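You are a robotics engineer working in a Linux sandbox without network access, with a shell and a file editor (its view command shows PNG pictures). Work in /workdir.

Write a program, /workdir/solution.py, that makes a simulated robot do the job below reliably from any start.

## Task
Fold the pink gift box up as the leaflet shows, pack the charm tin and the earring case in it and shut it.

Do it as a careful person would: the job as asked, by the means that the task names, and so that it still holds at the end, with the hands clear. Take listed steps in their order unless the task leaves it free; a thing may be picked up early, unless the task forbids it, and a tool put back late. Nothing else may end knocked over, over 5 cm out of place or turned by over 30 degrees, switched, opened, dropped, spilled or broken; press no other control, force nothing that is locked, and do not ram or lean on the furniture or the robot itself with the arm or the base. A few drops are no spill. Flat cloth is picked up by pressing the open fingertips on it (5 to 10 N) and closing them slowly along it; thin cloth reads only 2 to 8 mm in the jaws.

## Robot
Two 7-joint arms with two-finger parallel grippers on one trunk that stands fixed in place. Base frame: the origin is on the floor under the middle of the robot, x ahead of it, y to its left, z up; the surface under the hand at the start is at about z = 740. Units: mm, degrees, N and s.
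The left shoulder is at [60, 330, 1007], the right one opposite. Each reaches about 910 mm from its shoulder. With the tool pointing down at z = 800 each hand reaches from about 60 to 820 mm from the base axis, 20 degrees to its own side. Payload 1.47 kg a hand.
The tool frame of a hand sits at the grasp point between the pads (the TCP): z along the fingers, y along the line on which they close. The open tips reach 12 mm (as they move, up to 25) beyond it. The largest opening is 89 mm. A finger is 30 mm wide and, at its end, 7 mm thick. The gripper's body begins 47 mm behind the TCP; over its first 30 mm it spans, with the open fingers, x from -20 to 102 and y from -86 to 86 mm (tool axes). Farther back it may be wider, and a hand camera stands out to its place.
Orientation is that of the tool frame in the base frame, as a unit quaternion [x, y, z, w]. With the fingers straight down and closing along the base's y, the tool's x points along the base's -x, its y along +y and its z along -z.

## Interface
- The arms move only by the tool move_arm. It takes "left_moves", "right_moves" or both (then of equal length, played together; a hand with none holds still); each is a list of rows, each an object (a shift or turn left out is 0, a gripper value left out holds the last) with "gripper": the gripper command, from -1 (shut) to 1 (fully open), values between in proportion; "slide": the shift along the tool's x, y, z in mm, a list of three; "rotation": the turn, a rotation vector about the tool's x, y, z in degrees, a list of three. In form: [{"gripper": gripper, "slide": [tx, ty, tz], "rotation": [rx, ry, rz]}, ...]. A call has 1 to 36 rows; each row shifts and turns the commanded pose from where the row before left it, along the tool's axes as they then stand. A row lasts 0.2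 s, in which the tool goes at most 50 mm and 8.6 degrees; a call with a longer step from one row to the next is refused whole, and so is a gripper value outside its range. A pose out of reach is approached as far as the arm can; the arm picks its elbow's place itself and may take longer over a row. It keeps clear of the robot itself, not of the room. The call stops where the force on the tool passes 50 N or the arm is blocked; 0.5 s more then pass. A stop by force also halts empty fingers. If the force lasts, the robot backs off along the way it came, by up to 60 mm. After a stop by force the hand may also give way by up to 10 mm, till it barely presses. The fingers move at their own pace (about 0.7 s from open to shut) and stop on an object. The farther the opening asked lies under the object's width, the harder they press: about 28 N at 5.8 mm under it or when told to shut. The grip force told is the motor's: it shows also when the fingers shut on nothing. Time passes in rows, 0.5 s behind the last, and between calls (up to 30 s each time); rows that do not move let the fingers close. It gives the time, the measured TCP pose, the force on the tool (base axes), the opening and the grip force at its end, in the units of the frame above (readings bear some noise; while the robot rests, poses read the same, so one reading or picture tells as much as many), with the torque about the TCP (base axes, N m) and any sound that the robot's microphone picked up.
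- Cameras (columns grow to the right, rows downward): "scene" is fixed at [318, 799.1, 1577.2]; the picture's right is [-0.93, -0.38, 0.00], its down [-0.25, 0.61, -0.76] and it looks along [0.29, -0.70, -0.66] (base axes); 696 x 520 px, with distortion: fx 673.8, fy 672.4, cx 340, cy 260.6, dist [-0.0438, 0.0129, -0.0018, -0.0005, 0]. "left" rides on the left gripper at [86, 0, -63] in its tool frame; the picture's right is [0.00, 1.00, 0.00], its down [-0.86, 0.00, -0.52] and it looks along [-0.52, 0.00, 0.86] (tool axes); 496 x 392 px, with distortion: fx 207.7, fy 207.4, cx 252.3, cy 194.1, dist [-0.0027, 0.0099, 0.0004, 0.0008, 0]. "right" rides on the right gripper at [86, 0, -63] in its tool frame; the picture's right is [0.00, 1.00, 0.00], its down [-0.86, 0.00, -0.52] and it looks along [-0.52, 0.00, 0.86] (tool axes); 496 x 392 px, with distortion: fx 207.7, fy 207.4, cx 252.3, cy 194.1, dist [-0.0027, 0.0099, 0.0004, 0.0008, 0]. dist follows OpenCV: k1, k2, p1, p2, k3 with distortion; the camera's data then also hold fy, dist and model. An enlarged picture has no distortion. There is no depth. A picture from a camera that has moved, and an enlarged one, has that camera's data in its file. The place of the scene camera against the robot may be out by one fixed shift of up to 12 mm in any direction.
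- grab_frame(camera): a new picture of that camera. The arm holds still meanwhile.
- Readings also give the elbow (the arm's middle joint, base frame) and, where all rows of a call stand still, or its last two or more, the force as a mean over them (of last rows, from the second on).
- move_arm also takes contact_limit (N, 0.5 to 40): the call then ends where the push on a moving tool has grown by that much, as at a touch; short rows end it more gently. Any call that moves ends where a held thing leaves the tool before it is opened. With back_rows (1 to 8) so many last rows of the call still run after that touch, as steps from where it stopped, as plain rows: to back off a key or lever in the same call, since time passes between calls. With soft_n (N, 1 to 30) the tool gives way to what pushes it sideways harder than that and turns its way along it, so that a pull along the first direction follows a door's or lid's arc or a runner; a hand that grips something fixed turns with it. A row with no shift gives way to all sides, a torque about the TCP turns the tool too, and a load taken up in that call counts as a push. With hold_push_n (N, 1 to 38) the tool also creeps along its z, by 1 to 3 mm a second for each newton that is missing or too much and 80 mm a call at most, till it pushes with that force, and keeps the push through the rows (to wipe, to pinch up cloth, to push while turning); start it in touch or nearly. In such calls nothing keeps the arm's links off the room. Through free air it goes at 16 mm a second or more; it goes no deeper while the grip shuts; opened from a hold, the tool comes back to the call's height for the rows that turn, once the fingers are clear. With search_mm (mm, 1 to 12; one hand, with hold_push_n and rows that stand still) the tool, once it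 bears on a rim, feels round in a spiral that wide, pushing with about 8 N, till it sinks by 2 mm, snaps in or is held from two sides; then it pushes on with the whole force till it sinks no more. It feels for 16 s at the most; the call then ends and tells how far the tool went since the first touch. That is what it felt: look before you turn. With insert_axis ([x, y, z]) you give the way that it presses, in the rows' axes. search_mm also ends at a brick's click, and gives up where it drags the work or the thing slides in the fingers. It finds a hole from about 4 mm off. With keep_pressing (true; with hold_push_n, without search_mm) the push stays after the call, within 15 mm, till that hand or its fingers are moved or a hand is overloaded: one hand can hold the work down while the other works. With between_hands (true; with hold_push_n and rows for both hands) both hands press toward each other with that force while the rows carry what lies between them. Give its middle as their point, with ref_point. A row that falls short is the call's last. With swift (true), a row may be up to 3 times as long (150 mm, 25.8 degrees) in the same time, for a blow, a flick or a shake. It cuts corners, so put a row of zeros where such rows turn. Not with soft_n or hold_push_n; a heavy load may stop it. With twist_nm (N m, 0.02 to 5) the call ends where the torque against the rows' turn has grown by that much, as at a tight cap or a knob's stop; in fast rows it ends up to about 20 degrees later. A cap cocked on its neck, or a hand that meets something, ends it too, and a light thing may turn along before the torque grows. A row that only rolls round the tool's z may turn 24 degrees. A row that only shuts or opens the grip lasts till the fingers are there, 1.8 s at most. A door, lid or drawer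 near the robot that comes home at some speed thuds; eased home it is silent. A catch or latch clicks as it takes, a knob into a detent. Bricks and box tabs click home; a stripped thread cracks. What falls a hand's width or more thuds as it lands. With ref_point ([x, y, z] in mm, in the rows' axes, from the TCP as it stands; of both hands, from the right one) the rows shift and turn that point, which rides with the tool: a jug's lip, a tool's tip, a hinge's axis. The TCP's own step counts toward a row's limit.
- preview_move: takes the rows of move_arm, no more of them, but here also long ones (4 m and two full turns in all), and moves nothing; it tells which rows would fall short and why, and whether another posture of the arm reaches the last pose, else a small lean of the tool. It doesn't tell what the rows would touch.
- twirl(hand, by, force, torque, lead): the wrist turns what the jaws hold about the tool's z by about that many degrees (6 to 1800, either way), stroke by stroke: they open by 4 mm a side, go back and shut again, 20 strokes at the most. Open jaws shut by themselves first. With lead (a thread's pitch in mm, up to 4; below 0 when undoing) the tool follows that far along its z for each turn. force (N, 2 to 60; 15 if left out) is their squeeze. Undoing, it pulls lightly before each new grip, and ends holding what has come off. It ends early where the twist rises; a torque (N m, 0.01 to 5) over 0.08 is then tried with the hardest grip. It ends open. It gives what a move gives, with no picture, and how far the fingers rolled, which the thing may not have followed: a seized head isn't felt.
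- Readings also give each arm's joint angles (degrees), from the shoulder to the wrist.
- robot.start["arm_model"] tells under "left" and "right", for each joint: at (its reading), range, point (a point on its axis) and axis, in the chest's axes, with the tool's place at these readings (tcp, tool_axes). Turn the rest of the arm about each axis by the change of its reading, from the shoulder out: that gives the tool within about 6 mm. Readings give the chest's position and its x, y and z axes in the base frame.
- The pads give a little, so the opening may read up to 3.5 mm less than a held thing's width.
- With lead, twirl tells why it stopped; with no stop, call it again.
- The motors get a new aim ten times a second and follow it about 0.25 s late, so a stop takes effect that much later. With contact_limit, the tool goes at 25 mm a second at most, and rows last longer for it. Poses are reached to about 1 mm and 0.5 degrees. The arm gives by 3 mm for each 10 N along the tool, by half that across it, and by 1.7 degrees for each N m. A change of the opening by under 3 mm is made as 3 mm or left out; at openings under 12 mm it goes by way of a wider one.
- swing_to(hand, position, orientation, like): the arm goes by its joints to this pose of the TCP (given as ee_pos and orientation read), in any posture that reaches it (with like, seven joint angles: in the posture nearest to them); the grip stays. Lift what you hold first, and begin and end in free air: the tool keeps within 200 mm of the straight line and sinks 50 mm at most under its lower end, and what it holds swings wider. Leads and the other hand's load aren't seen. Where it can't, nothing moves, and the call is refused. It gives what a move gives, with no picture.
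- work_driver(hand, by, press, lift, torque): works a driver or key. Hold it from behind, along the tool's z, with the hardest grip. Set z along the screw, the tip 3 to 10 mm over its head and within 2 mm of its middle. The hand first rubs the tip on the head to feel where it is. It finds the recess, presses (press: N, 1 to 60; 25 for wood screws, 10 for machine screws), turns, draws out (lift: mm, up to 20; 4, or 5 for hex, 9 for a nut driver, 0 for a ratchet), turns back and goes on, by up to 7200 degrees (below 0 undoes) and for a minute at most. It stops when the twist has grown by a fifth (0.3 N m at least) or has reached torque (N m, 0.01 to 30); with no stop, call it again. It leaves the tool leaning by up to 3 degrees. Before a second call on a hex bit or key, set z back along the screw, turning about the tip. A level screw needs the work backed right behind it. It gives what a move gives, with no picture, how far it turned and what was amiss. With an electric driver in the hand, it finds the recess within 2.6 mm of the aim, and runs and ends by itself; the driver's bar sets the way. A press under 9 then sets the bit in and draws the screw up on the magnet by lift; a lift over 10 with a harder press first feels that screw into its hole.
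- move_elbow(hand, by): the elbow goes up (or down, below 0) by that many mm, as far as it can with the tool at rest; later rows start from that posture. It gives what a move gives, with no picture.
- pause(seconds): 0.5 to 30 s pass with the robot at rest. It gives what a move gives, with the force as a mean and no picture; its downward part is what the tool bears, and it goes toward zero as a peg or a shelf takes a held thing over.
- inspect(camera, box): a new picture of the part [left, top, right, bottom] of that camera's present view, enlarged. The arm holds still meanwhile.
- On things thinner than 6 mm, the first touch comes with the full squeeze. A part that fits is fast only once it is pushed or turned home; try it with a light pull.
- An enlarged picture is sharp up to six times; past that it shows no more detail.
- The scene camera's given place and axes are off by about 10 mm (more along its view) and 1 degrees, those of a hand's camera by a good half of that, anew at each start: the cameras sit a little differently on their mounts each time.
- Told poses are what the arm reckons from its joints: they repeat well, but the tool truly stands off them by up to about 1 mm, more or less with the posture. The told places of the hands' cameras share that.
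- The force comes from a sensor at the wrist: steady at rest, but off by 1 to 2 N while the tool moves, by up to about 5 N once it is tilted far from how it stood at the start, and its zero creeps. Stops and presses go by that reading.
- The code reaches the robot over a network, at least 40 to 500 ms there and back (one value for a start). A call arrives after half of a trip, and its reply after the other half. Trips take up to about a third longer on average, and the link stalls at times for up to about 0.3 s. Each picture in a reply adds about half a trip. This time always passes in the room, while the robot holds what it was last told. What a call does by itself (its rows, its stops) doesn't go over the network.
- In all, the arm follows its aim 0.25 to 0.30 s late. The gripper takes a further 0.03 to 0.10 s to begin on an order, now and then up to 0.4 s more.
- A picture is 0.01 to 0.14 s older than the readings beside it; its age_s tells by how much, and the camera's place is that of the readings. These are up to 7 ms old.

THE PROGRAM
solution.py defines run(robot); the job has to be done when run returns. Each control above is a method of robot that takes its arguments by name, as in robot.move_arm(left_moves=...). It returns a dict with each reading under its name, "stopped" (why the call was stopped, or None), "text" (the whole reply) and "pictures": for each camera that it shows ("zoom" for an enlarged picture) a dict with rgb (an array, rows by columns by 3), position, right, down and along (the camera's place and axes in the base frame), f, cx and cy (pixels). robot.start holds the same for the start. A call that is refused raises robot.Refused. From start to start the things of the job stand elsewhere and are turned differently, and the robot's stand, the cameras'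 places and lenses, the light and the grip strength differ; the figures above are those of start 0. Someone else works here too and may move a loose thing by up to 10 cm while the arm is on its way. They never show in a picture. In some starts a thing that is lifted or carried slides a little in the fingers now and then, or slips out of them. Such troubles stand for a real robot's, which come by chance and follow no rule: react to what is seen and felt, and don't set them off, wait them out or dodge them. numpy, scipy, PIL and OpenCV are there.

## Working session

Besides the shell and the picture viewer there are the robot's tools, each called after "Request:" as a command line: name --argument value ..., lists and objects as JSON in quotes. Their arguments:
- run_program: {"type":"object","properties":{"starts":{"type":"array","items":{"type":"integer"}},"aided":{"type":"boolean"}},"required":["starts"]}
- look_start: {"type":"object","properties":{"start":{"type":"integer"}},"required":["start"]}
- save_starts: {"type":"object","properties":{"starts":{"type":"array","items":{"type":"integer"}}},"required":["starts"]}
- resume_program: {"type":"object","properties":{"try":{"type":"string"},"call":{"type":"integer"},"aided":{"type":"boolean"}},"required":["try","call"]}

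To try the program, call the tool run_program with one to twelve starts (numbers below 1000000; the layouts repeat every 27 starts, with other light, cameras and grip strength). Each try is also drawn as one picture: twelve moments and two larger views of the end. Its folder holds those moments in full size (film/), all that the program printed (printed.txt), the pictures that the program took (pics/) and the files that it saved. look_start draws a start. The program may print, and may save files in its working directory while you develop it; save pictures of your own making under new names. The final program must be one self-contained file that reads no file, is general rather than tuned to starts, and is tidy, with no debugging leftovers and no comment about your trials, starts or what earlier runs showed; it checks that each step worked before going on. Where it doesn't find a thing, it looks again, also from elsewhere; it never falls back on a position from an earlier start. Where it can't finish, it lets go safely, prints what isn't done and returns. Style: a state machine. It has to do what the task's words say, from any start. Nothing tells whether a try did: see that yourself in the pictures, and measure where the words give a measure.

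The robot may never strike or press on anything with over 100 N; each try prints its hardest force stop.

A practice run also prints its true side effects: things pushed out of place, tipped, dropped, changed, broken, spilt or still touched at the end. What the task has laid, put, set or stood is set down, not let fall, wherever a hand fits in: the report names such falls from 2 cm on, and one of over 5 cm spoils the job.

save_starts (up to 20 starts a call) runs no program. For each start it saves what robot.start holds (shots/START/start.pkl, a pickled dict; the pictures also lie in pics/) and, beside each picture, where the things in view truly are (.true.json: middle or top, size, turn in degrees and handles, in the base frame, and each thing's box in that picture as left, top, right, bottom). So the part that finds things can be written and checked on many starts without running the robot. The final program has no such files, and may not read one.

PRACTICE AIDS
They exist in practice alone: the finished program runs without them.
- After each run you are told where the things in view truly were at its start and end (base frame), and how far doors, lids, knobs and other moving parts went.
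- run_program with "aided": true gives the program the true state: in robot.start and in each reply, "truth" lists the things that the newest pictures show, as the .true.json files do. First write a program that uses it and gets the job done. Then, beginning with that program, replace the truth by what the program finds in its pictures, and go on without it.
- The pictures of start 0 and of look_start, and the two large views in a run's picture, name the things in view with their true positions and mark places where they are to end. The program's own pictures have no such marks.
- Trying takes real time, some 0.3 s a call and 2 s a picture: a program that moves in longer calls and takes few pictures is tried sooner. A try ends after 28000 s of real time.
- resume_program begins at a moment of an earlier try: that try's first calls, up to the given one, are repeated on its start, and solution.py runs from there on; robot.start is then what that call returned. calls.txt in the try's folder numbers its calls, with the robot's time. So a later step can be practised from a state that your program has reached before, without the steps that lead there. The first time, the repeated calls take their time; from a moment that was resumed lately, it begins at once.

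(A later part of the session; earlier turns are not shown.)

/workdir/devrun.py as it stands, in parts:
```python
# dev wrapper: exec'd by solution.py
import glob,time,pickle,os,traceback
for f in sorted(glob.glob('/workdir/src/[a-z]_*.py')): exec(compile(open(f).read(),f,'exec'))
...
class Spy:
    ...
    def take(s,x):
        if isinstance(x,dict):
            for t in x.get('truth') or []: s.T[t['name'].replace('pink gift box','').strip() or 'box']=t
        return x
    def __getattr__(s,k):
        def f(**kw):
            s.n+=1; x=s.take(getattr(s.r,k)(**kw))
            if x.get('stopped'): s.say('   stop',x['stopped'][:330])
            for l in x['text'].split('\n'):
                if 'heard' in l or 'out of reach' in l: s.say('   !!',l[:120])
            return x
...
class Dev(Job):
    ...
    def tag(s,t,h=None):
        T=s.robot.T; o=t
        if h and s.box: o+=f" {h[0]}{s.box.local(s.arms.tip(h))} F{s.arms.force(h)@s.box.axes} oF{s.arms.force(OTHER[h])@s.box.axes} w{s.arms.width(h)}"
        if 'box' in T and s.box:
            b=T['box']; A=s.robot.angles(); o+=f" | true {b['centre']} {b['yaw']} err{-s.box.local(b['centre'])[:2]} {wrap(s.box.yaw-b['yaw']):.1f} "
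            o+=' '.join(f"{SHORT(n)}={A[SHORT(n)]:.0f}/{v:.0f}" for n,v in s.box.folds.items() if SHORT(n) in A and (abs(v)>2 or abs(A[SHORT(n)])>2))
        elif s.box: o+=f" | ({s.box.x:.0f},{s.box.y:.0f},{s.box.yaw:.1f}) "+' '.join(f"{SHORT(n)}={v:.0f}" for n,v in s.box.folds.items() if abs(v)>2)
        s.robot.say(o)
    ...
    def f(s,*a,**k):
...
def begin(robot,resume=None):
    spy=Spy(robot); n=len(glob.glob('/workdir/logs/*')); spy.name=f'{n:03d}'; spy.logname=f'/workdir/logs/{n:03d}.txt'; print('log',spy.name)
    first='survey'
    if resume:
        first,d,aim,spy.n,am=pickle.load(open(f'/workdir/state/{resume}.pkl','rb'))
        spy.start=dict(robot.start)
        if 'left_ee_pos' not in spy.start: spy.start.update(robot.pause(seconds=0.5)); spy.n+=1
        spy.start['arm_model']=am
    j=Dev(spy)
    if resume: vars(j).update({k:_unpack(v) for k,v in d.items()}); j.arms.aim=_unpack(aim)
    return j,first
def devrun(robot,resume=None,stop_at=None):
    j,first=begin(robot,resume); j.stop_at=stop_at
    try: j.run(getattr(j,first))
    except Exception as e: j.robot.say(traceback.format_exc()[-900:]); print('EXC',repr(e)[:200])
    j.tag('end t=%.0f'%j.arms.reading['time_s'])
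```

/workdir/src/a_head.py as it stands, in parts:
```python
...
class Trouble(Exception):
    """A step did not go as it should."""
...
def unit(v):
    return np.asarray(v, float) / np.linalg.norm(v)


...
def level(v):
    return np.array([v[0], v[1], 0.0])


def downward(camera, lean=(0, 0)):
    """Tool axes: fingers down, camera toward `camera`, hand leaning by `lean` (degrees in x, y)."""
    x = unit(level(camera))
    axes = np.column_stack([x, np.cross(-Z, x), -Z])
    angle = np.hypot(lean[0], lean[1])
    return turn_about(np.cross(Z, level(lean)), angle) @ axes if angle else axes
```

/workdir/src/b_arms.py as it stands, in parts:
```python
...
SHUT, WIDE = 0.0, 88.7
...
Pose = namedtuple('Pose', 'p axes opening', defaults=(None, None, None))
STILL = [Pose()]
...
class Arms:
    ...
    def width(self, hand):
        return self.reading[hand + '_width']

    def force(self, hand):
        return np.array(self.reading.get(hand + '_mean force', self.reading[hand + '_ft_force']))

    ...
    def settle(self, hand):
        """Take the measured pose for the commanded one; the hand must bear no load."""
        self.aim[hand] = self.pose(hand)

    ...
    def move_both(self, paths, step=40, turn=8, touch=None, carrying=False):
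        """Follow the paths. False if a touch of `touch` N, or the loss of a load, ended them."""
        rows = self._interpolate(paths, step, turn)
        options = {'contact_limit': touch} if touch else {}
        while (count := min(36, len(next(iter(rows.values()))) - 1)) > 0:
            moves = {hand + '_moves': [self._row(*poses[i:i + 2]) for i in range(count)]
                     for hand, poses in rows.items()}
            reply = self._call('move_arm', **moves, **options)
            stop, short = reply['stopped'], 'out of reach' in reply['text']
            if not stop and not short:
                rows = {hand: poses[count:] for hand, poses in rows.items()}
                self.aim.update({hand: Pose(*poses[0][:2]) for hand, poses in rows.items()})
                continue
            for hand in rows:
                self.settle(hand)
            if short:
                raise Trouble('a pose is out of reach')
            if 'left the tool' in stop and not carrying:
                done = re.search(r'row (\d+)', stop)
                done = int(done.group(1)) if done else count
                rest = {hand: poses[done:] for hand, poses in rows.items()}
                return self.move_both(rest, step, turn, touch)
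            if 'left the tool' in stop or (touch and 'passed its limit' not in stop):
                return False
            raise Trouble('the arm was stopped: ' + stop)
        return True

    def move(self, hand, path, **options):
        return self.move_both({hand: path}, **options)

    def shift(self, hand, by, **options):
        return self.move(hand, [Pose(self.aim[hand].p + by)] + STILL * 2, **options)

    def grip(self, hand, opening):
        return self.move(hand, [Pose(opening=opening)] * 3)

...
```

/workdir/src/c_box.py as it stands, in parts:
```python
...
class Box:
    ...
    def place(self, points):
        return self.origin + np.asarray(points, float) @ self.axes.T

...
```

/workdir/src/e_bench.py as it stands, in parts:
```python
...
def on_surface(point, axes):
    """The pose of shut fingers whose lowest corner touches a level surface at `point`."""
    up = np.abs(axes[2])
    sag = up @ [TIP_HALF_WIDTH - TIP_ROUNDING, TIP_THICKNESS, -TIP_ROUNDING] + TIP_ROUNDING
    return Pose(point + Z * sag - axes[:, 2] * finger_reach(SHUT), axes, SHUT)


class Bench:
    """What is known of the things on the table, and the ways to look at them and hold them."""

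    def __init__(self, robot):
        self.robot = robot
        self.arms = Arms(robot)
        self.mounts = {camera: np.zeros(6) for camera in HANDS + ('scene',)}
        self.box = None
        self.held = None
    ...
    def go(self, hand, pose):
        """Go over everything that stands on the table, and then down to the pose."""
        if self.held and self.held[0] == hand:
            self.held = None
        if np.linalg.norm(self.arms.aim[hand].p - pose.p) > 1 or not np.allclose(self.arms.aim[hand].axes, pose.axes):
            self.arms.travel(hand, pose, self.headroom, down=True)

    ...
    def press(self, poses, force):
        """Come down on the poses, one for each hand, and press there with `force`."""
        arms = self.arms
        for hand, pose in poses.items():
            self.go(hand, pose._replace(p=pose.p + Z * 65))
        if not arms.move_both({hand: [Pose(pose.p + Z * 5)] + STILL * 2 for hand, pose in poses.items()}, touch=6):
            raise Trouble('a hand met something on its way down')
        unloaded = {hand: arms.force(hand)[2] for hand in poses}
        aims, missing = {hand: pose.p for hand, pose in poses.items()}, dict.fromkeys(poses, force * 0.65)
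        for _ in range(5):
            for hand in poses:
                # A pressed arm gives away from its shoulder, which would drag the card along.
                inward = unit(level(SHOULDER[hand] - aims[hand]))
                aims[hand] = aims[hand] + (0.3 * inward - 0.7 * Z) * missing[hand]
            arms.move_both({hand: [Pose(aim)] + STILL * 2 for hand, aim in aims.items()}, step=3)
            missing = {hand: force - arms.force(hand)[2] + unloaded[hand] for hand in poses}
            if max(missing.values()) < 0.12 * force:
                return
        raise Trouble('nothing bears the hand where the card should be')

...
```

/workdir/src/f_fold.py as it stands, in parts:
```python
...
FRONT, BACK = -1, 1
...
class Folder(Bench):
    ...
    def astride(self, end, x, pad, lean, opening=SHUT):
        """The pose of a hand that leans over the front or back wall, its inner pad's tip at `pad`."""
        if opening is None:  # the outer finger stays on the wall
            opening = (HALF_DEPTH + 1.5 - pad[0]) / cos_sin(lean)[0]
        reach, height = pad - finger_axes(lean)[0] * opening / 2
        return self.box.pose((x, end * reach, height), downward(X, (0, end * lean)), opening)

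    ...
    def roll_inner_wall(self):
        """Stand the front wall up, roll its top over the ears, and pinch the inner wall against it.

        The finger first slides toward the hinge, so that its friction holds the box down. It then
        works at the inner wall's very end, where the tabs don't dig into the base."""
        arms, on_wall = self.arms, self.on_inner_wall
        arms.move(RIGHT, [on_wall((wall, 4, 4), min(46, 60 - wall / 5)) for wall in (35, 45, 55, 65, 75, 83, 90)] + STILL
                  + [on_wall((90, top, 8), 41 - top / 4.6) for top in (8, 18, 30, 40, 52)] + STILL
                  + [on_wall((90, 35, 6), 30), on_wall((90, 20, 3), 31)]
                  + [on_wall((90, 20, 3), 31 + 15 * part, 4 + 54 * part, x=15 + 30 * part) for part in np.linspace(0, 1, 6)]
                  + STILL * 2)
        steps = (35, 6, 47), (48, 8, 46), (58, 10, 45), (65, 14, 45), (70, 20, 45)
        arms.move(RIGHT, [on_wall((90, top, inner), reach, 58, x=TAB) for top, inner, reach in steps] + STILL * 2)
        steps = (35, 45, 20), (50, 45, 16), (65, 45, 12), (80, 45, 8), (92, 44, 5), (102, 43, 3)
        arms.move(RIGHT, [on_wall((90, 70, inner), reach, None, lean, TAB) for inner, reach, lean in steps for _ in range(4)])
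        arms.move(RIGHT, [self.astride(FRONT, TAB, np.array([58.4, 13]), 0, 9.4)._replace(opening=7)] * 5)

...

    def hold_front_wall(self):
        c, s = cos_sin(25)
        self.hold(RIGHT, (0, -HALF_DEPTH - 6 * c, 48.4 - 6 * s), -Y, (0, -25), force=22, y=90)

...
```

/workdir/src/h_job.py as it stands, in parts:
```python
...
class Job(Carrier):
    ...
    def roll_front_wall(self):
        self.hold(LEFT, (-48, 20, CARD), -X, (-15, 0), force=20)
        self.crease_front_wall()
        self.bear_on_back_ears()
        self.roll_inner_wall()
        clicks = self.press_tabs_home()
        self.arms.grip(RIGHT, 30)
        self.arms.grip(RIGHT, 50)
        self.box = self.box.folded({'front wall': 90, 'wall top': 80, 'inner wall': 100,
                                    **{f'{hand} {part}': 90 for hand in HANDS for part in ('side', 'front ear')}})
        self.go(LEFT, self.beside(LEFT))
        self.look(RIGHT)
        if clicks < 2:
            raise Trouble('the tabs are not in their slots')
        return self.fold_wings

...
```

```bash
cd /workdir; python3 - <<'E'
p='src/f_fold.py'; s=open(p).read()
a=s.index("        steps = (35, 45, 20), (50, 45, 16)"); b=s.index("    def hold_front_wall")
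s=s[:a]+'''        steps = (25, 45, 18), (40, 45, 12), (55, 45.5, 5), (66, 46.5, 0), (74, 48.5, 0)
        arms.move(RIGHT, [on_wall((90, 80, inner), reach, None, lean, TAB) for inner, reach, lean in steps for _ in range(4)]
                  + STILL * 2)
        for height, lean in ((8, 0), (7, -3), (10, 6), (7, -3), (10, 8)):
            arms.move(RIGHT, [self.pinching(gap, height, lean) for gap in (26, 20, 15, 10)] + STILL * 5)
            if arms.width(RIGHT) < 14:
                break
        arms.move(RIGHT, [self.pinching(9.4, 9)] + STILL * 2)
        if not 7.5 < arms.width(RIGHT) < 12:
            raise Trouble('the inner wall is not against the front wall')

    def pinching(self, gap, height, lean=0):
        return self.astride(FRONT, TAB, np.array([HALF_DEPTH + 1.5 - gap, height]), lean, gap)._replace(opening=SHUT)

    def press_tabs_home(self):
        """Press on the wall top with the left hand, and end the pinch, until both tabs have clicked."""
        arms, before = self.arms, self.arms.clicks
        over = on_surface(self.box.place((-50, -63, 60)), self.box.axes @ downward(Y, (-20, 6)))
        arms.move(LEFT, [Pose(arms.aim[LEFT].p + Z * 60)])
        self.go(LEFT, over)
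        unloaded = arms.force(LEFT)[2]
        for _ in range(14):
            arms.shift(LEFT, pressing(LEFT, over.p) * 4)
            load = arms.force(LEFT)[2] - unloaded
            if load > 12 and arms.width(RIGHT) < 15:
                arms.grip(RIGHT, 25)
            if arms.clicks - before >= 2 or load > 34:
                break
        arms.grip(RIGHT, 30)
        arms.move(LEFT, [over])
        return arms.clicks - before

'''+s[b:]
open(p,'w').write(s)
p='src/e_bench.py'; s=open(p).read()
s=s.replace('''            for hand in poses:
                # A pressed arm gives away from its shoulder, which would drag the card along.
                inward = unit(level(SHOULDER[hand] - aims[hand]))
                aims[hand] = aims[hand] + (0.3 * inward - 0.7 * Z) * missing[hand]
''','''            aims = {hand: aim + pressing(hand, aim) * missing[hand] for hand, aim in aims.items()}
''')
s=s.replace('''class Bench:''','''def pressing(hand, point):
    """The shift that adds about 1 N to a downward press. The arm also gives away from its shoulder."""
    return 0.3 * unit(level(SHOULDER[hand] - point)) - 0.7 * Z


class Bench:''')
open(p,'w').write(s)
p='src/b_arms.py'; s=open(p).read()
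s=s.replace('''            for hand in rows:
                self.settle(hand)
            if short:
                raise Trouble('a pose is out of reach')
''','''            idle = {hand: [aim] for hand, aim in self.aim.items() if hand not in rows}
            for hand in HANDS if stop else rows:
                self.settle(hand)
            if short:
                raise Trouble('a pose is out of reach')
''')
s=s.replace("return self.move_both(rest, step, turn, touch)","return self.move_both({**idle, **rest}, step, turn, touch)")
open(p,'w').write(s)
p='src/h_job.py'; s=open(p).read()
s=s.replace('''        self.arms.grip(RIGHT, 30)
        self.arms.grip(RIGHT, 50)
''','')
open(p,'w').write(s)
E
cat > solution.py <<'E'
exec(open('/workdir/devrun.py').read())
def run(robot): devrun(robot,resume='001_107')
E
```

```text
(no output)
```

Request:
resume_program --try "runs/044_start21" --call 107 --aided true

```text
start 21: the program ran to its end; ended at 343 s after 31 calls; force stops 0; side effects: set box front is still touched; set box inner is still touched; picture: runs/054_start21/film.png
truly, at the start (base frame, mm): pink gift box middle [529.0, 27.0, 741.0], turned -97.0 degrees; charm tin middle [531.0, 275.0, 748.0], turned 51.0 degrees; pink gift box inside top [531.0, 27.0, 743.0], turned -97.0 degrees; earring case middle [484.0, -339.0, 748.0], turned -147.0 degrees; pink gift box left front ear middle [451.0, 144.0, 741.0], turned to -0.0 degrees (shut 90.0, open 0.0); pink gift box right front ear middle [424.0, -68.0, 741.0], turned to -0.0 degrees (shut 90.0, open 0.0); pink gift box left side middle [543.0, 133.0, 741.0], turned to -0.0 degrees (shut 90.0, open 0.0); pink gift box wall top middle [409.0, 42.0, 741.0], turned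 to -0.0 degrees (shut 90.0, open 0.0); pink gift box right side middle [516.0, -80.0, 741.0], turned to -0.0 degrees (shut 90.0, open 0.0); pink gift box front wall middle [438.0, 38.0, 741.0], turned to -0.0 degrees (shut 90.0, open 0.0); pink gift box inner wall middle [381.0, 45.0, 741.0], turned to -0.0 degrees (shut 90.0, open 0.0); pink gift box right back ear middle [607.0, -91.0, 741.0], turned to 0.0 degrees (shut 90.0, open 0.0); pink gift box left back ear middle [634.0, 121.0, 741.0], turned to 0.0 degrees (shut 90.0, open 0.0); pink gift box back wall middle [621.0, 15.0, 741.0], turned to -0.0 degrees (shut 90.0, open 0.0); pink gift box right lid wing middle [698.0, -91.0, 741.0], turned to 0.0 degrees (shut 90.0, open 0.0); pink gift box left lid wing middle [722.0, 99.0, 741.0], turned to 0.0 degrees (shut 90.0, open 0.0)
truly, at the end (base frame, mm): pink gift box middle [432.0, -62.0, 891.0], turned 0.0 degrees; charm tin middle [551.0, 379.0, 748.0], turned 51.0 degrees; pink gift box inside top [432.0, -61.0, 892.0], turned 0.0 degrees; earring case middle [484.0, -339.0, 748.0], turned -147.0 degrees; pink gift box right front ear middle [462.0, -124.0, 944.0], turned to 89.9 degrees (shut 90.0, open 0.0); pink gift box inner wall middle [416.0, -120.0, 918.0], turned to 107.2 degrees (shut 90.0, open 0.0); pink gift box front wall middle [417.0, -128.0, 916.0], turned to 89.8 degrees (shut 90.0, open 0.0); pink gift box wall top middle [404.0, -123.0, 939.0], turned to 70.5 degrees (shut 90.0, open 0.0); pink gift box right lid wing middle [521.0, 119.0, 930.0], turned to 0.0 degrees (shut 90.0, open 0.0); pink gift box right side middle [489.0, -61.0, 956.0], turned to 88.2 degrees (shut 90.0, open 0.0); pink gift box lid middle [439.0, 116.0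, 880.0], turned to -0.2 degrees (shut 90.0, open 0.0); pink gift box lid flap middle [442.0, 198.0, 875.0], turned to -0.0 degrees (shut 90.0, open 0.0); pink gift box left front ear middle [372.0, -124.0, 889.0], turned to 89.9 degrees (shut 90.0, open 0.0); pink gift box back wall middle [435.0, 30.0, 886.0], turned to -1.3 degrees (shut 90.0, open 0.0); pink gift box right back ear middle [466.0, 2.0, 939.0], turned to 90.4 degrees (shut 90.0, open 0.0); pink gift box left side middle [349.0, -61.0, 870.0], turned to 88.2 degrees (shut 90.0, open 0.0)
truly, parts that move: pink gift box left front ear turns from 90 (shut) to 0 (open) degrees: -0 at the start, -0 to 90 on the way, 89.9 at the end; pink gift box right front ear turns from 90 (shut) to 0 (open) degrees: -0 at the start, -0 to 90 on the way, 89.9 at the end; pink gift box left side turns from 90 (shut) to 0 (open) degrees: -0 at the start, -0 to 92 on the way, 88.2 at the end; pink gift box wall top turns from 90 (shut) to 0 (open) degrees: -0 at the start, -0 to 97.7 on the way, 70.5 at the end; pink gift box right side turns from 90 (shut) to 0 (open) degrees: -0 at the start, -0 to 92 on the way, 88.2 at the end; pink gift box front wall turns from 90 (shut) to 0 (open) degrees: -0 at the start, -0 to 90.2 on the way, 89.8 at the end; pink gift box inner wall turns from 90 (shut) to 0 (open) degrees: -0 at the start, -0 to 110.4 on the way, 107.2 at the end; pink gift box right back ear turns from 90 (shut) to 0 (open) degrees: 0 at the start, 0 to 93.3 on the way, 90.4 at the end
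log 011
EXC Trouble('the box is not to be seen as it should be')
```

```bash
cd /workdir; ./lg 11 70 300 | sed -E 's/ (RS|LS|RFE|LFE)=[0-9]*\/[0-9]*//g'
```

```text
110 press r[126.4  28.5 186.6] F[ 0.5 -0.  -0.4] oF[-1.8 -3.4 19.3] w0.0 |  -91.0 err[-0.8 -0.3] -0.4 RBE=91/90 LBE=90/90
111 look 0.89 |  -91.0 err[-0.5 -0.1] -0.4 RBE=91/90 LBE=90/90
115 crease_front_wall r[  17.9 -157.9   29.8] F[ 0.5 -0.1 -0.6] oF[-0.1 -2.1 18.3] w0.0 |  -91.0 err[-1.5 -1.1] -0.4 FW=42/0 RBE=91/90 LBE=90/90
117 bear_on_back_ears l[ 1.1 65.2 34.5] F[0.1 0.  9.9] oF[ 0.5  0.2 -0.3] w78.5 |  -91.0 err[-0.5 -0.1] -0.4 FW=38/0 RBE=90/90 LBE=90/90
122 roll_inner_wall r[ 47.7 -63.4   6.4] F[-1.4  3.7  1.6] oF[ 0.4 -0.5  7.7] w9.1 |  -91.0 err[-0.5 -0.1] -0.4 FW=90/0 WT=70/0 IW=110/0 RBE=93/90 LBE=92/90
123    stop stopped in row 2 (left hand): the held thing left the tool; the commanded pose is now the measured one
135 press_tabs_home l[-50.7 -63.9  62.2] F[ 0.2 -0.6  0. ] oF[0.3 0.7 0.4] w0.0 |  -92.0 err[3.4 3. ] 0.6 FW=88/0 WT=75/0 IW=88/0 RBE=91/90 LBE=90/90
138 look TROUBLE the box is not to be seen as it should be |  0.0 err[-63.8   7.4] -91.4 FW=90/90 WT=70/80 IW=107/100 RBE=90/90 LBE=90/90
138 roll_front_wall TROUBLE the box is not to be seen as it should be |  0.0 err[-63.8   7.4] -91.4 FW=90/90 WT=70/80 IW=107/100 RBE=90/90 LBE=90/90
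138 Traceback (most recent call last):
  File "<string>", line 91, in devrun
  File "/workdir/src/h_job.py", line 237, in run
    state = state()
  File "<string>", line 35, in f
  File "/workdir/src/h_job.py", line 169, in roll_front_wall
    self.look(RIGHT)
    ~~~~~~~~~^^^^^^^
  File "<string>", line 35, in f
  File "/workdir/src/e_bench.py", line 74, in look
    raise Trouble('the box is not to be seen as it should be')
<run_path>.Trouble: the box is not to be seen as it should be

138 end t=343 |  0.0 err[-63.8   7.4] -91.4 FW=90/90 WT=70/80 IW=107/100 RBE=90/90 LBE=90/90
```

```bash
cd /workdir; python3 - <<'E'
p='devrun.py'; s=open(p).read()
s=s.replace("""            return x
        return f
    def say""","""            if s.watch and k=='move_arm' and any(f.function in s.watch for f in inspect.stack(0)):
                s.job.arms.reading=x; s.job.tag('  . g%.0f'%x['right_gripper_force' if 'right_moves' in kw else 'left_gripper_force'],'left' if 'left_moves' in kw else 'right')
            return x
        return f
    watch=()
    def say""")
s=s.replace("import glob,","import inspect,glob,")
s=s.replace("    j=Dev(spy)\n","    j=Dev(spy); spy.job=j\n")
s=s.replace("def devrun(robot,resume=None,stop_at=None):\n    j,first=begin(robot,resume);","def devrun(robot,resume=None,stop_at=None,watch=()):\n    j,first=begin(robot,resume); j.robot.watch=watch;")
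s=s.replace("[:330]","[:60]")
open(p,'w').write(s)
p='src/f_fold.py'; s=open(p).read()
s=s.replace("if load > 12 and arms.width(RIGHT) < 15:","if load > 26 and arms.width(RIGHT) < 13:")
s=s.replace("""            if load > 26 and arms.width(RIGHT) < 13:
                arms.grip(RIGHT, 25)
""","""            if load > 26 and arms.width(RIGHT) < 13:
                arms.grip(RIGHT, 16)
""")
s=s.replace("""        arms.grip(RIGHT, 30)
        arms.move(LEFT, [over])""","""        arms.grip(RIGHT, 60)
        arms.move(LEFT, [over])""")
open(p,'w').write(s)
E
cat > solution.py <<'E'
exec(open('/workdir/devrun.py').read())
def run(robot): devrun(robot,resume='001_107',watch=['press_tabs_home'])
E
```

```text
(no output)
```

Request:
resume_program --try "runs/044_start21" --call 107 --aided true

```text
start 21: the program ran to its end; ended at 575 s after 135 calls; force stops 0; side effects: set case is still touched; picture: runs/055_start21/film.png
truly, at the start (base frame, mm): pink gift box middle [529.0, 27.0, 741.0], turned -97.0 degrees; charm tin middle [531.0, 275.0, 748.0], turned 51.0 degrees; pink gift box inside top [531.0, 27.0, 743.0], turned -97.0 degrees; earring case middle [484.0, -339.0, 748.0], turned -147.0 degrees; pink gift box left front ear middle [451.0, 144.0, 741.0], turned to -0.0 degrees (shut 90.0, open 0.0); pink gift box right front ear middle [424.0, -68.0, 741.0], turned to -0.0 degrees (shut 90.0, open 0.0); pink gift box left side middle [543.0, 133.0, 741.0], turned to -0.0 degrees (shut 90.0, open 0.0); pink gift box wall top middle [409.0, 42.0, 741.0], turned to -0.0 degrees (shut 90.0, open 0.0); pink gift box right side middle [516.0, -80.0, 741.0], turned to -0.0 degrees (shut 90.0, open 0.0); pink gift box front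 wall middle [438.0, 38.0, 741.0], turned to -0.0 degrees (shut 90.0, open 0.0); pink gift box inner wall middle [381.0, 45.0, 741.0], turned to -0.0 degrees (shut 90.0, open 0.0); pink gift box right back ear middle [607.0, -91.0, 741.0], turned to 0.0 degrees (shut 90.0, open 0.0); pink gift box left back ear middle [634.0, 121.0, 741.0], turned to 0.0 degrees (shut 90.0, open 0.0); pink gift box back wall middle [621.0, 15.0, 741.0], turned to -0.0 degrees (shut 90.0, open 0.0); pink gift box right lid wing middle [698.0, -91.0, 741.0], turned to 0.0 degrees (shut 90.0, open 0.0); pink gift box left lid wing middle [722.0, 99.0, 741.0], turned to 0.0 degrees (shut 90.0, open 0.0)
truly, at the end (base frame, mm): pink gift box middle [506.0, -20.0, 741.0], turned 0.0 degrees; charm tin middle [545.0, -17.0, 751.0], turned 46.0 degrees; pink gift box inside top [506.0, -19.0, 743.0], turned 0.0 degrees; earring case middle [481.0, -174.0, 748.0], turned -93.0 degrees; pink gift box front wall middle [506.0, -87.0, 767.0], turned to 89.4 degrees (shut 90.0, open 0.0); pink gift box wall top middle [506.0, -84.0, 793.0], turned to 89.6 degrees (shut 90.0, open 0.0); pink gift box inner wall middle [506.0, -80.0, 767.0], turned to 89.6 degrees (shut 90.0, open 0.0); pink gift box right front ear middle [558.0, -84.0, 766.0], turned to 89.6 degrees (shut 90.0, open 0.0); pink gift box left side middle [425.0, -21.0, 767.0], turned to 91.1 degrees (shut 90.0, open 0.0); pink gift box right side middle [587.0, -20.0, 767.0], turned to 91.1 degrees (shut 90.0, open 0.0); pink gift box left back ear middle [453.0, 43.0, 766.0], turned to 89.5 degrees (shut 90.0, open 0.0); pink gift box right back ear middle [558.0, 43.0, 766.0], turned to 90.5 degrees (shut 90.0, open 0.0);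 pink gift box back wall middle [506.0, 68.0, 756.0], turned to 33.3 degrees (shut 90.0, open 0.0); pink gift box lid flap middle [505.0, 190.0, 858.0], turned to 60.5 degrees (shut 90.0, open 0.0); pink gift box left lid wing middle [429.0, 132.0, 821.0], turned to 92.3 degrees (shut 90.0, open 0.0); pink gift box lid middle [505.0, 140.0, 803.0], turned to 0.1 degrees (shut 90.0, open 0.0)
truly, parts that move: pink gift box left front ear turns from 90 (shut) to 0 (open) degrees: -0 at the start, -0 to 90 on the way, 89.6 at the end; pink gift box right front ear turns from 90 (shut) to 0 (open) degrees: -0 at the start, -0 to 90 on the way, 89.6 at the end; pink gift box left side turns from 90 (shut) to 0 (open) degrees: -0 at the start, -0 to 92 on the way, 91.1 at the end; pink gift box wall top turns from 90 (shut) to 0 (open) degrees: -0 at the start, -0 to 97.7 on the way, 89.6 at the end; pink gift box right side turns from 90 (shut) to 0 (open) degrees: -0 at the start, -0 to 92 on the way, 91.1 at the end; pink gift box front wall turns from 90 (shut) to 0 (open) degrees: -0 at the start, -0 to 90.5 on the way, 89.4 at the end; pink gift box inner wall turns from 90 (shut) to 0 (open) degrees: -0 at the start, -0 to 110.4 on the way, 89.6 at the end; pink gift box right back ear turns from 90 (shut) to 0 (open) degrees: 0 at the start, 0 to 90.8 on the way, 90.5 at the end
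log 012
EXC Trouble('the earring case is not in the fingers')
```

```bash
cd /workdir; ./lg 12 90 300 | sed -E 's/ (RS|LS|RFE|LFE|RBE|LBE)=[0-9]*\/[0-9]*//g'
```

```text
110 press r[126.4  28.5 186.7] F[ 0.5 -0.1 -0.5] oF[-1.5 -4.5 20. ] w0.0 |  -91.0 err[-0.8 -0.3] -0.4
111 look 0.89 |  -91.0 err[-0.5 -0.2] -0.4
115 crease_front_wall r[  17.6 -157.8   29.3] F[ 0.6  0.1 -0.4] oF[-0.1 -2.  18.2] w0.0 |  -91.0 err[-1.5 -1.2] -0.4 FW=42/0
117 bear_on_back_ears l[ 1.2 65.6 34.7] F[ 0.1 -0.1  9.9] oF[ 0.6  0.1 -0.5] w78.5 |  -91.0 err[-0.5 -0.2] -0.4 FW=38/0
122 roll_inner_wall r[ 47.1 -63.4   6.3] F[-0.1  3.5  3.6] oF[ 0.3 -0.4  7.7] w9.1 |  -91.0 err[-0.5 -0.2] -0.4 FW=90/0 WT=70/0 IW=110/0
123    stop stopped in row 2 (left hand): the held thing left the tool; 
123   . g0 l[-0.9 63.1 87.4] F[ 0.2 -0.1  0.1] oF[ 0.1 -0.2  0.2] w76.4 |  -92.0 err[-0.6  1.8] 0.6 FW=90/0 WT=70/0 IW=110/0
124   . g21 l[ 0.3 62.1 89.4] F[ 0.1 -0.1  0.2] oF[ 0.3  0.2 -1.1] w76.4 |  -92.0 err[ 2.5 -1.1] 0.6 FW=90/0 WT=70/0 IW=110/0
125   . g15 l[-50.8 -64.4  63. ] F[ 0.3 -0.4  0. ] oF[ 0.2  0.2 -1. ] w0.0 |  -92.0 err[ 1.5 -1.1] 0.6 FW=90/0 WT=70/0 IW=110/0
126   . g15 l[-51.1 -65.1  61.1] F[ 0.6 -0.1  0.5] oF[-0.  -0.1 -1.3] w0.0 |  -91.0 err[ 1.5 -1.1] -0.4 FW=90/0 WT=70/0 IW=110/0
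127   . g15 l[-51.2 -65.5  58.8] F[ 1.  -0.   2.9] oF[-0.5 -0.3 -3.7] w0.0 |  -91.0 err[ 1.5 -1.1] -0.4 FW=90/0 WT=70/0 IW=110/0
128   . g15 l[-51.4 -65.2  57.1] F[ 1.5 -0.3  6.8] oF[ 0.3 -0.2 -4.5] w0.0 |  -91.0 err[ 1.5 -1.1] -0.4 FW=90/0 WT=70/0 IW=110/0
129   . g15 l[-51.3 -65.2  56.6] F[-0.5 -1.8 13.8] oF[ 0.5  0.4 -6.1] w0.0 |  -91.0 err[ 1.5 -1.1] -0.4 FW=90/0 WT=70/0 IW=110/0
130   . g15 l[-51.2 -65.4  56.3] F[-1.2 -2.9 20.2] oF[ 0.9  0.8 -7.1] w0.0 |  -92.0 err[ 1.5 -1.1] 0.6 FW=90/0 WT=70/0 IW=110/0
131   . g15 l[-51.4 -64.6  55.3] F[ 0.6 -3.5 25.3] oF[ 1.2  1.  -7.2] w0.0 |  -92.0 err[ 0.5 -1.1] 0.6 FW=90/0 WT=79/0 IW=101/0
132    !! heard: click, click
132   . g14 l[-51.3 -64.3  54.9] F[-0.3 -5.3 34.1] oF[ 1.2  1.6 -8.7] w0.0 |  -92.0 err[ 0.5 -1.1] 0.6 FW=90/0 WT=80/0 IW=100/0
133   . g0 r[ 44.9 -62.9   8.8] F[ 0.6  0.3 -1.7] oF[ 2.  -0.8 27.2] w16.4 |  -92.0 err[ 0.5 -1.1] 0.6 FW=90/0 WT=93/0 IW=88/0
134   . g0 r[ 44.9 -62.7  13.5] F[ 0.6  0.  -0.5] oF[ 2.1 -0.1 26.2] w60.3 |  -92.0 err[ 0.5 -1.1] 0.6 FW=90/0 WT=93/0 IW=88/0
135   . g15 l[-50.8 -64.5  62.9] F[ 0.1 -0.3  0.1] oF[ 0.6 -0.2 -0.4] w0.0 |  -92.0 err[2.4 0.9] 0.6 FW=90/0 WT=93/0 IW=87/0
135 press_tabs_home l[-50.8 -64.5  62.9] F[ 0.1 -0.3  0.1] oF[ 0.6 -0.2 -0.4] w0.0 |  -92.0 err[2.4 0.9] 0.6 FW=90/0 WT=93/0 IW=87/0
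138 look 0.95 |  -92.0 err[-1.3 -0.4] 0.3 FW=90/87 WT=93/82 IW=87/100
138 == roll_front_wall -> fold_wings |  -92.0 err[-1.3 -0.4] 0.3 FW=90/87 WT=93/82 IW=87/100
143 press r[124.7 149.  190.8] F[ 0.2 -0.3 -0.3] oF[ 2.9 -1.7 24.2] w0.0 |  -92.0 err[-1.3 -0.4] 0.3 FW=90/87 WT=93/82 IW=87/100
144 look 0.95 |  -92.0 err[-1.3 -0.7] 0.3 FW=90/87 WT=93/83 IW=87/100
153 lift_edge r[113.7 194.3  45.3] F[ 0.1 -0.1 -0.3] oF[ 0.6 -1.9 24.7] w0.0 |  -91.0 err[-0.3 -0.6] -0.7 FW=90/87 WT=92/83 IW=87/100 RW=18/0
156 sweep r[111.9 194.7  30.8] F[ 0.6 -0.3 -0.6] oF[ 0.6 -1.9 24.7] w0.0 |  -91.0 err[-0.3 -0.6] -0.7 FW=90/87 WT=92/83 IW=87/100 RW=91/0
158 look 0.94 |  -91.0 err[-1.2 -0.3] -0.4 FW=90/86 WT=92/84 IW=87/100 RW=91/77
163 press r[ 35.4 189.9   5.9] F[ 1.4 -1.9 22.4] oF[ 0.4 -0.4 -0.2] w0.0 |  -91.0 err[-0.3  1.7] -0.4 FW=90/86 WT=92/84 IW=87/100 RW=91/77
164 look 0.95 |  -91.0 err[-0.5 -0.3] -0.4 FW=90/87 WT=92/85 IW=87/100 RW=91/77
169 lift_edge l[-115.3  192.3   44.5] F[ 0.9 -0.7  0. ] oF[ 1.5 -1.7 22. ] w0.0 |  -91.0 err[-0.5 -0.3] -0.4 FW=90/87 WT=92/85 IW=87/100 RW=91/77 LW=18/0
172 sweep l[-112.8  192.2   30.5] F[ 0.6 -0.2  0. ] oF[ 1.7 -1.6 22.4] w0.0 |  -91.0 err[-0.5 -0.3] -0.4 FW=90/87 WT=92/85 IW=87/100 RW=91/77 LW=93/0
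174 look 0.96 |  -91.0 err[-0.6 -0.2] -0.5 FW=90/87 WT=92/86 IW=87/100 RW=91/78 LW=93/96
174 == fold_wings -> turn_box |  -91.0 err[-0.6 -0.2] -0.5 FW=90/87 WT=92/86 IW=87/100 RW=91/78 LW=93/96
177 look 0.95 |  -92.0 err[-0.6  0.2] 0.5 FW=90/87 WT=92/89 IW=87/100 RW=91/78 LW=93/92
182 carry_by_front_wall r[ 25.6 -62.8  29. ] F[-0.5 -0.5 -0.4] oF[-0.4 -0.6  0.2] w34.8 |  0.0 err[-1. -0.] 0.0 FW=90/87 WT=90/89 IW=89/100 RW=91/78 LW=93/92
185 look 0.85 |  0.0 err[-0.1  0.9] -0.1 FW=90/88 WT=90/89 IW=89/100 RW=91/90 LW=92/92
185 == turn_box -> fold_flap |  0.0 err[-0.1  0.9] -0.1 FW=90/88 WT=90/89 IW=89/100 RW=91/90 LW=92/92
191 press r[ -1.4 163.1   2.8] F[-0.  -1.4 23.7] oF[-0.3 -0.8 -0. ] w0.0 |  0.0 err[-0.1 -0.1] -0.1 FW=90/88 WT=90/89 IW=89/100 RW=91/90 LW=92/92
192 look 0.85 |  0.0 err[-0.1 -0.1] -0.1 FW=90/88 WT=90/89 IW=89/100 RW=91/91 LW=92/92
197 lift_edge l[ -1.7 278.8  44.8] F[-0.5 -0.8  0. ] oF[ 1.1 -0.8 23.8] w0.0 |  0.0 err[-0.1  0.9] -0.1 FW=89/88 WT=90/89 IW=89/100 F=20/0 RW=91/91 LW=92/92
199 sweep l[ -1.6 295.6  18.8] F[-0.4 -0.3  0.1] oF[ 1.4 -0.6 23.3] w0.0 |  0.0 err[-0.1  0.9] -0.1 FW=89/88 WT=90/89 IW=89/100 F=61/0 RW=91/91 LW=92/92
201 look 0.86 |  0.0 err[-0.2  1.2] -0.1 FW=89/88 WT=90/89 IW=89/100 F=61/62 RW=91/91 LW=92/92
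201 == fold_flap -> raise_back_wall |  0.0 err[-0.2  1.2] -0.1 FW=89/88 WT=90/89 IW=89/100 F=61/62 RW=91/91 LW=92/92
206 press r[ -0.9 -72.4  51.4] F[-3.2 -1.7 22. ] oF[-0.4 -0.6 -0.2] w0.0 |  0.0 err[0.8 2.2] -0.1 FW=90/88 WT=90/89 IW=89/100 F=61/62 RW=91/91 LW=92/92
207 look 0.85 |  0.0 err[-0.6  0.8] 0.0 FW=90/85 WT=90/90 IW=89/100 F=61/62 RW=91/91 LW=92/92
211 lift_lid_by_flap l[ -0.9 238.4 138.9] F[-0.3 -0.6 -0.1] oF[-1.8 -1.4 21. ] w40.0 |  0.0 err[-0.6  0.8] 0.0 FW=90/85 WT=90/90 IW=90/100 F=61/62 RW=91/91 LW=92/92
214 crease_back_wall l[ -1.1 209.2  67.8] F[-1.  -1.   0.8] oF[-1.8 -1.3 21.7] w0.0 |  0.0 err[-1.6 -0.2] 0.0 FW=90/85 WT=90/90 IW=90/100 BW=35/0 F=60/62 RW=91/91 LW=92/92
216 look 0.78 |  0.0 err[-0.4 -0.1] 0.2 FW=90/88 WT=90/90 IW=90/100 BW=35/36 F=60/62 RW=91/92 LW=92/95
216 == raise_back_wall -> pack |  0.0 err[-0.4 -0.1] 0.2 FW=90/88 WT=90/90 IW=90/100 BW=35/36 F=60/62 RW=91/92 LW=92/95
222 take[('charm', array([550.2, 379. ]), 3.9, [551.0, 379.0, 748.0]), ('earri', array([ 484. , -339.4]), 1.3, [484.0, -339.0, 748.0])] l[ 44.8 399.3   3. ] F[-0.3 -0.7  0.4] oF[-0.2 -0.4 -0.5] w49.1 |  0.0 err[-0.4 -0.1] 0.2 FW=89/88 WT=90/90 IW=90/100 BW=33/36 F=60/62 RW=91/92 R
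227 offset_in_hand[-1.2 -0.   0. ] l[163.5   1.   72.1] F[-0.3 -0.5 -0.4] oF[-0.6 -0.5 -0.8] w49.1 |  0.0 err[-0.4 -0.1] 0.2 FW=89/88 WT=90/90 IW=90/100 BW=33/36 F=60/62 RW=91/92 LW=92/95
230    stop stopped in row 7 (left hand): the force on the tool changed 
232 set_down[('charm', array([544.8, -17. ]), 0, [545.0, -17.0, 751.0]), ('earri', array([ 484. , -339.4]), 1.3, [484.0, -339.0, 748.0])] l[39.2  3.4 79.7] F[-0.3 -0.5  0.5] oF[-0.5 -0.6 -0.6] w60.3 |  0.0 err[-0.4 -0.1] 0.2 FW=89/88 WT=90/90 IW=90/100 BW=33/36 F=60/62 RW=91/92 RB
234 look 0.84 |  0.0 err[-0.5  1.4] 0.1 FW=89/85 WT=90/92 IW=90/100 BW=33/33 F=60/61 RW=91/91 LW=92/93
240 take[('charm', array([544.8, -17. ]), 0, [545.0, -17.0, 751.0]), ('earri', array([ 482.5, -337.8]), 4.3, [483.0, -339.0, 749.0])] r[ -23.5 -318.9    3.5] F[-0.3 -0.6 -0.4] oF[-0.2 -0.7  0.1] w45.2 |  0.0 err[-0.5  1.4] 0.1 FW=89/85 WT=90/92 IW=90/100 BW=33/33 F=60/61 RW=91/91 
242    stop stopped in row 11 (right hand): the held thing left the tool
242 pack TROUBLE the earring case is not in the fingers |  0.0 err[-0.5  1.4] 0.1 FW=89/85 WT=90/92 IW=90/100 BW=33/33 F=60/61 RW=91/91 LW=92/93
242 Traceback (most recent call last):
  File "<string>", line 94, in devrun
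  File "/workdir/src/h_job.py", line 237, in run
    state = state()
  File "<string>", line 38, in f
  File "/workdir/src/h_job.py", line 216, in pack
    self.carry_to(hand, gate, 14, axes)
    ~~~~~~~~~~~~~^^^^^^^^^^^^^^^^^^^^^^
  File "/workdir/src/g_carry.py", line 84, in carry_to
    self.carry(hand, [Pose(level(point) + Z * (TABLE + height + lift), axes)], step=25, turn=6)
    ~~~~~~~~~~^^^^^^^^^^^^^^^^^^^^^^^^^^^^^^^^^^^^^^^^^^^^^^^^^^^^^^^^^^^^^^^^^^^^^^^^^^^^^^^^^
  File "/workdir/src/g_carry.py", line 79, in carry
    self.check_grip(hand)
    ~~~~~~~~~~~~~~~^^^^^^
  File "/workdir/src/g_carry.py", line 75, in check_grip
    raise Trouble(f'the {item.name} is not in the fingers')
<run_path>.Trouble: the earring case is not in the fingers

242 end t=575 |  0.0 err[-0.5  1.4] 0.1 FW=89/85 WT=90/92 IW=90/100 BW=33/33 F=60/61 RW=91/91 LW=92/93
```

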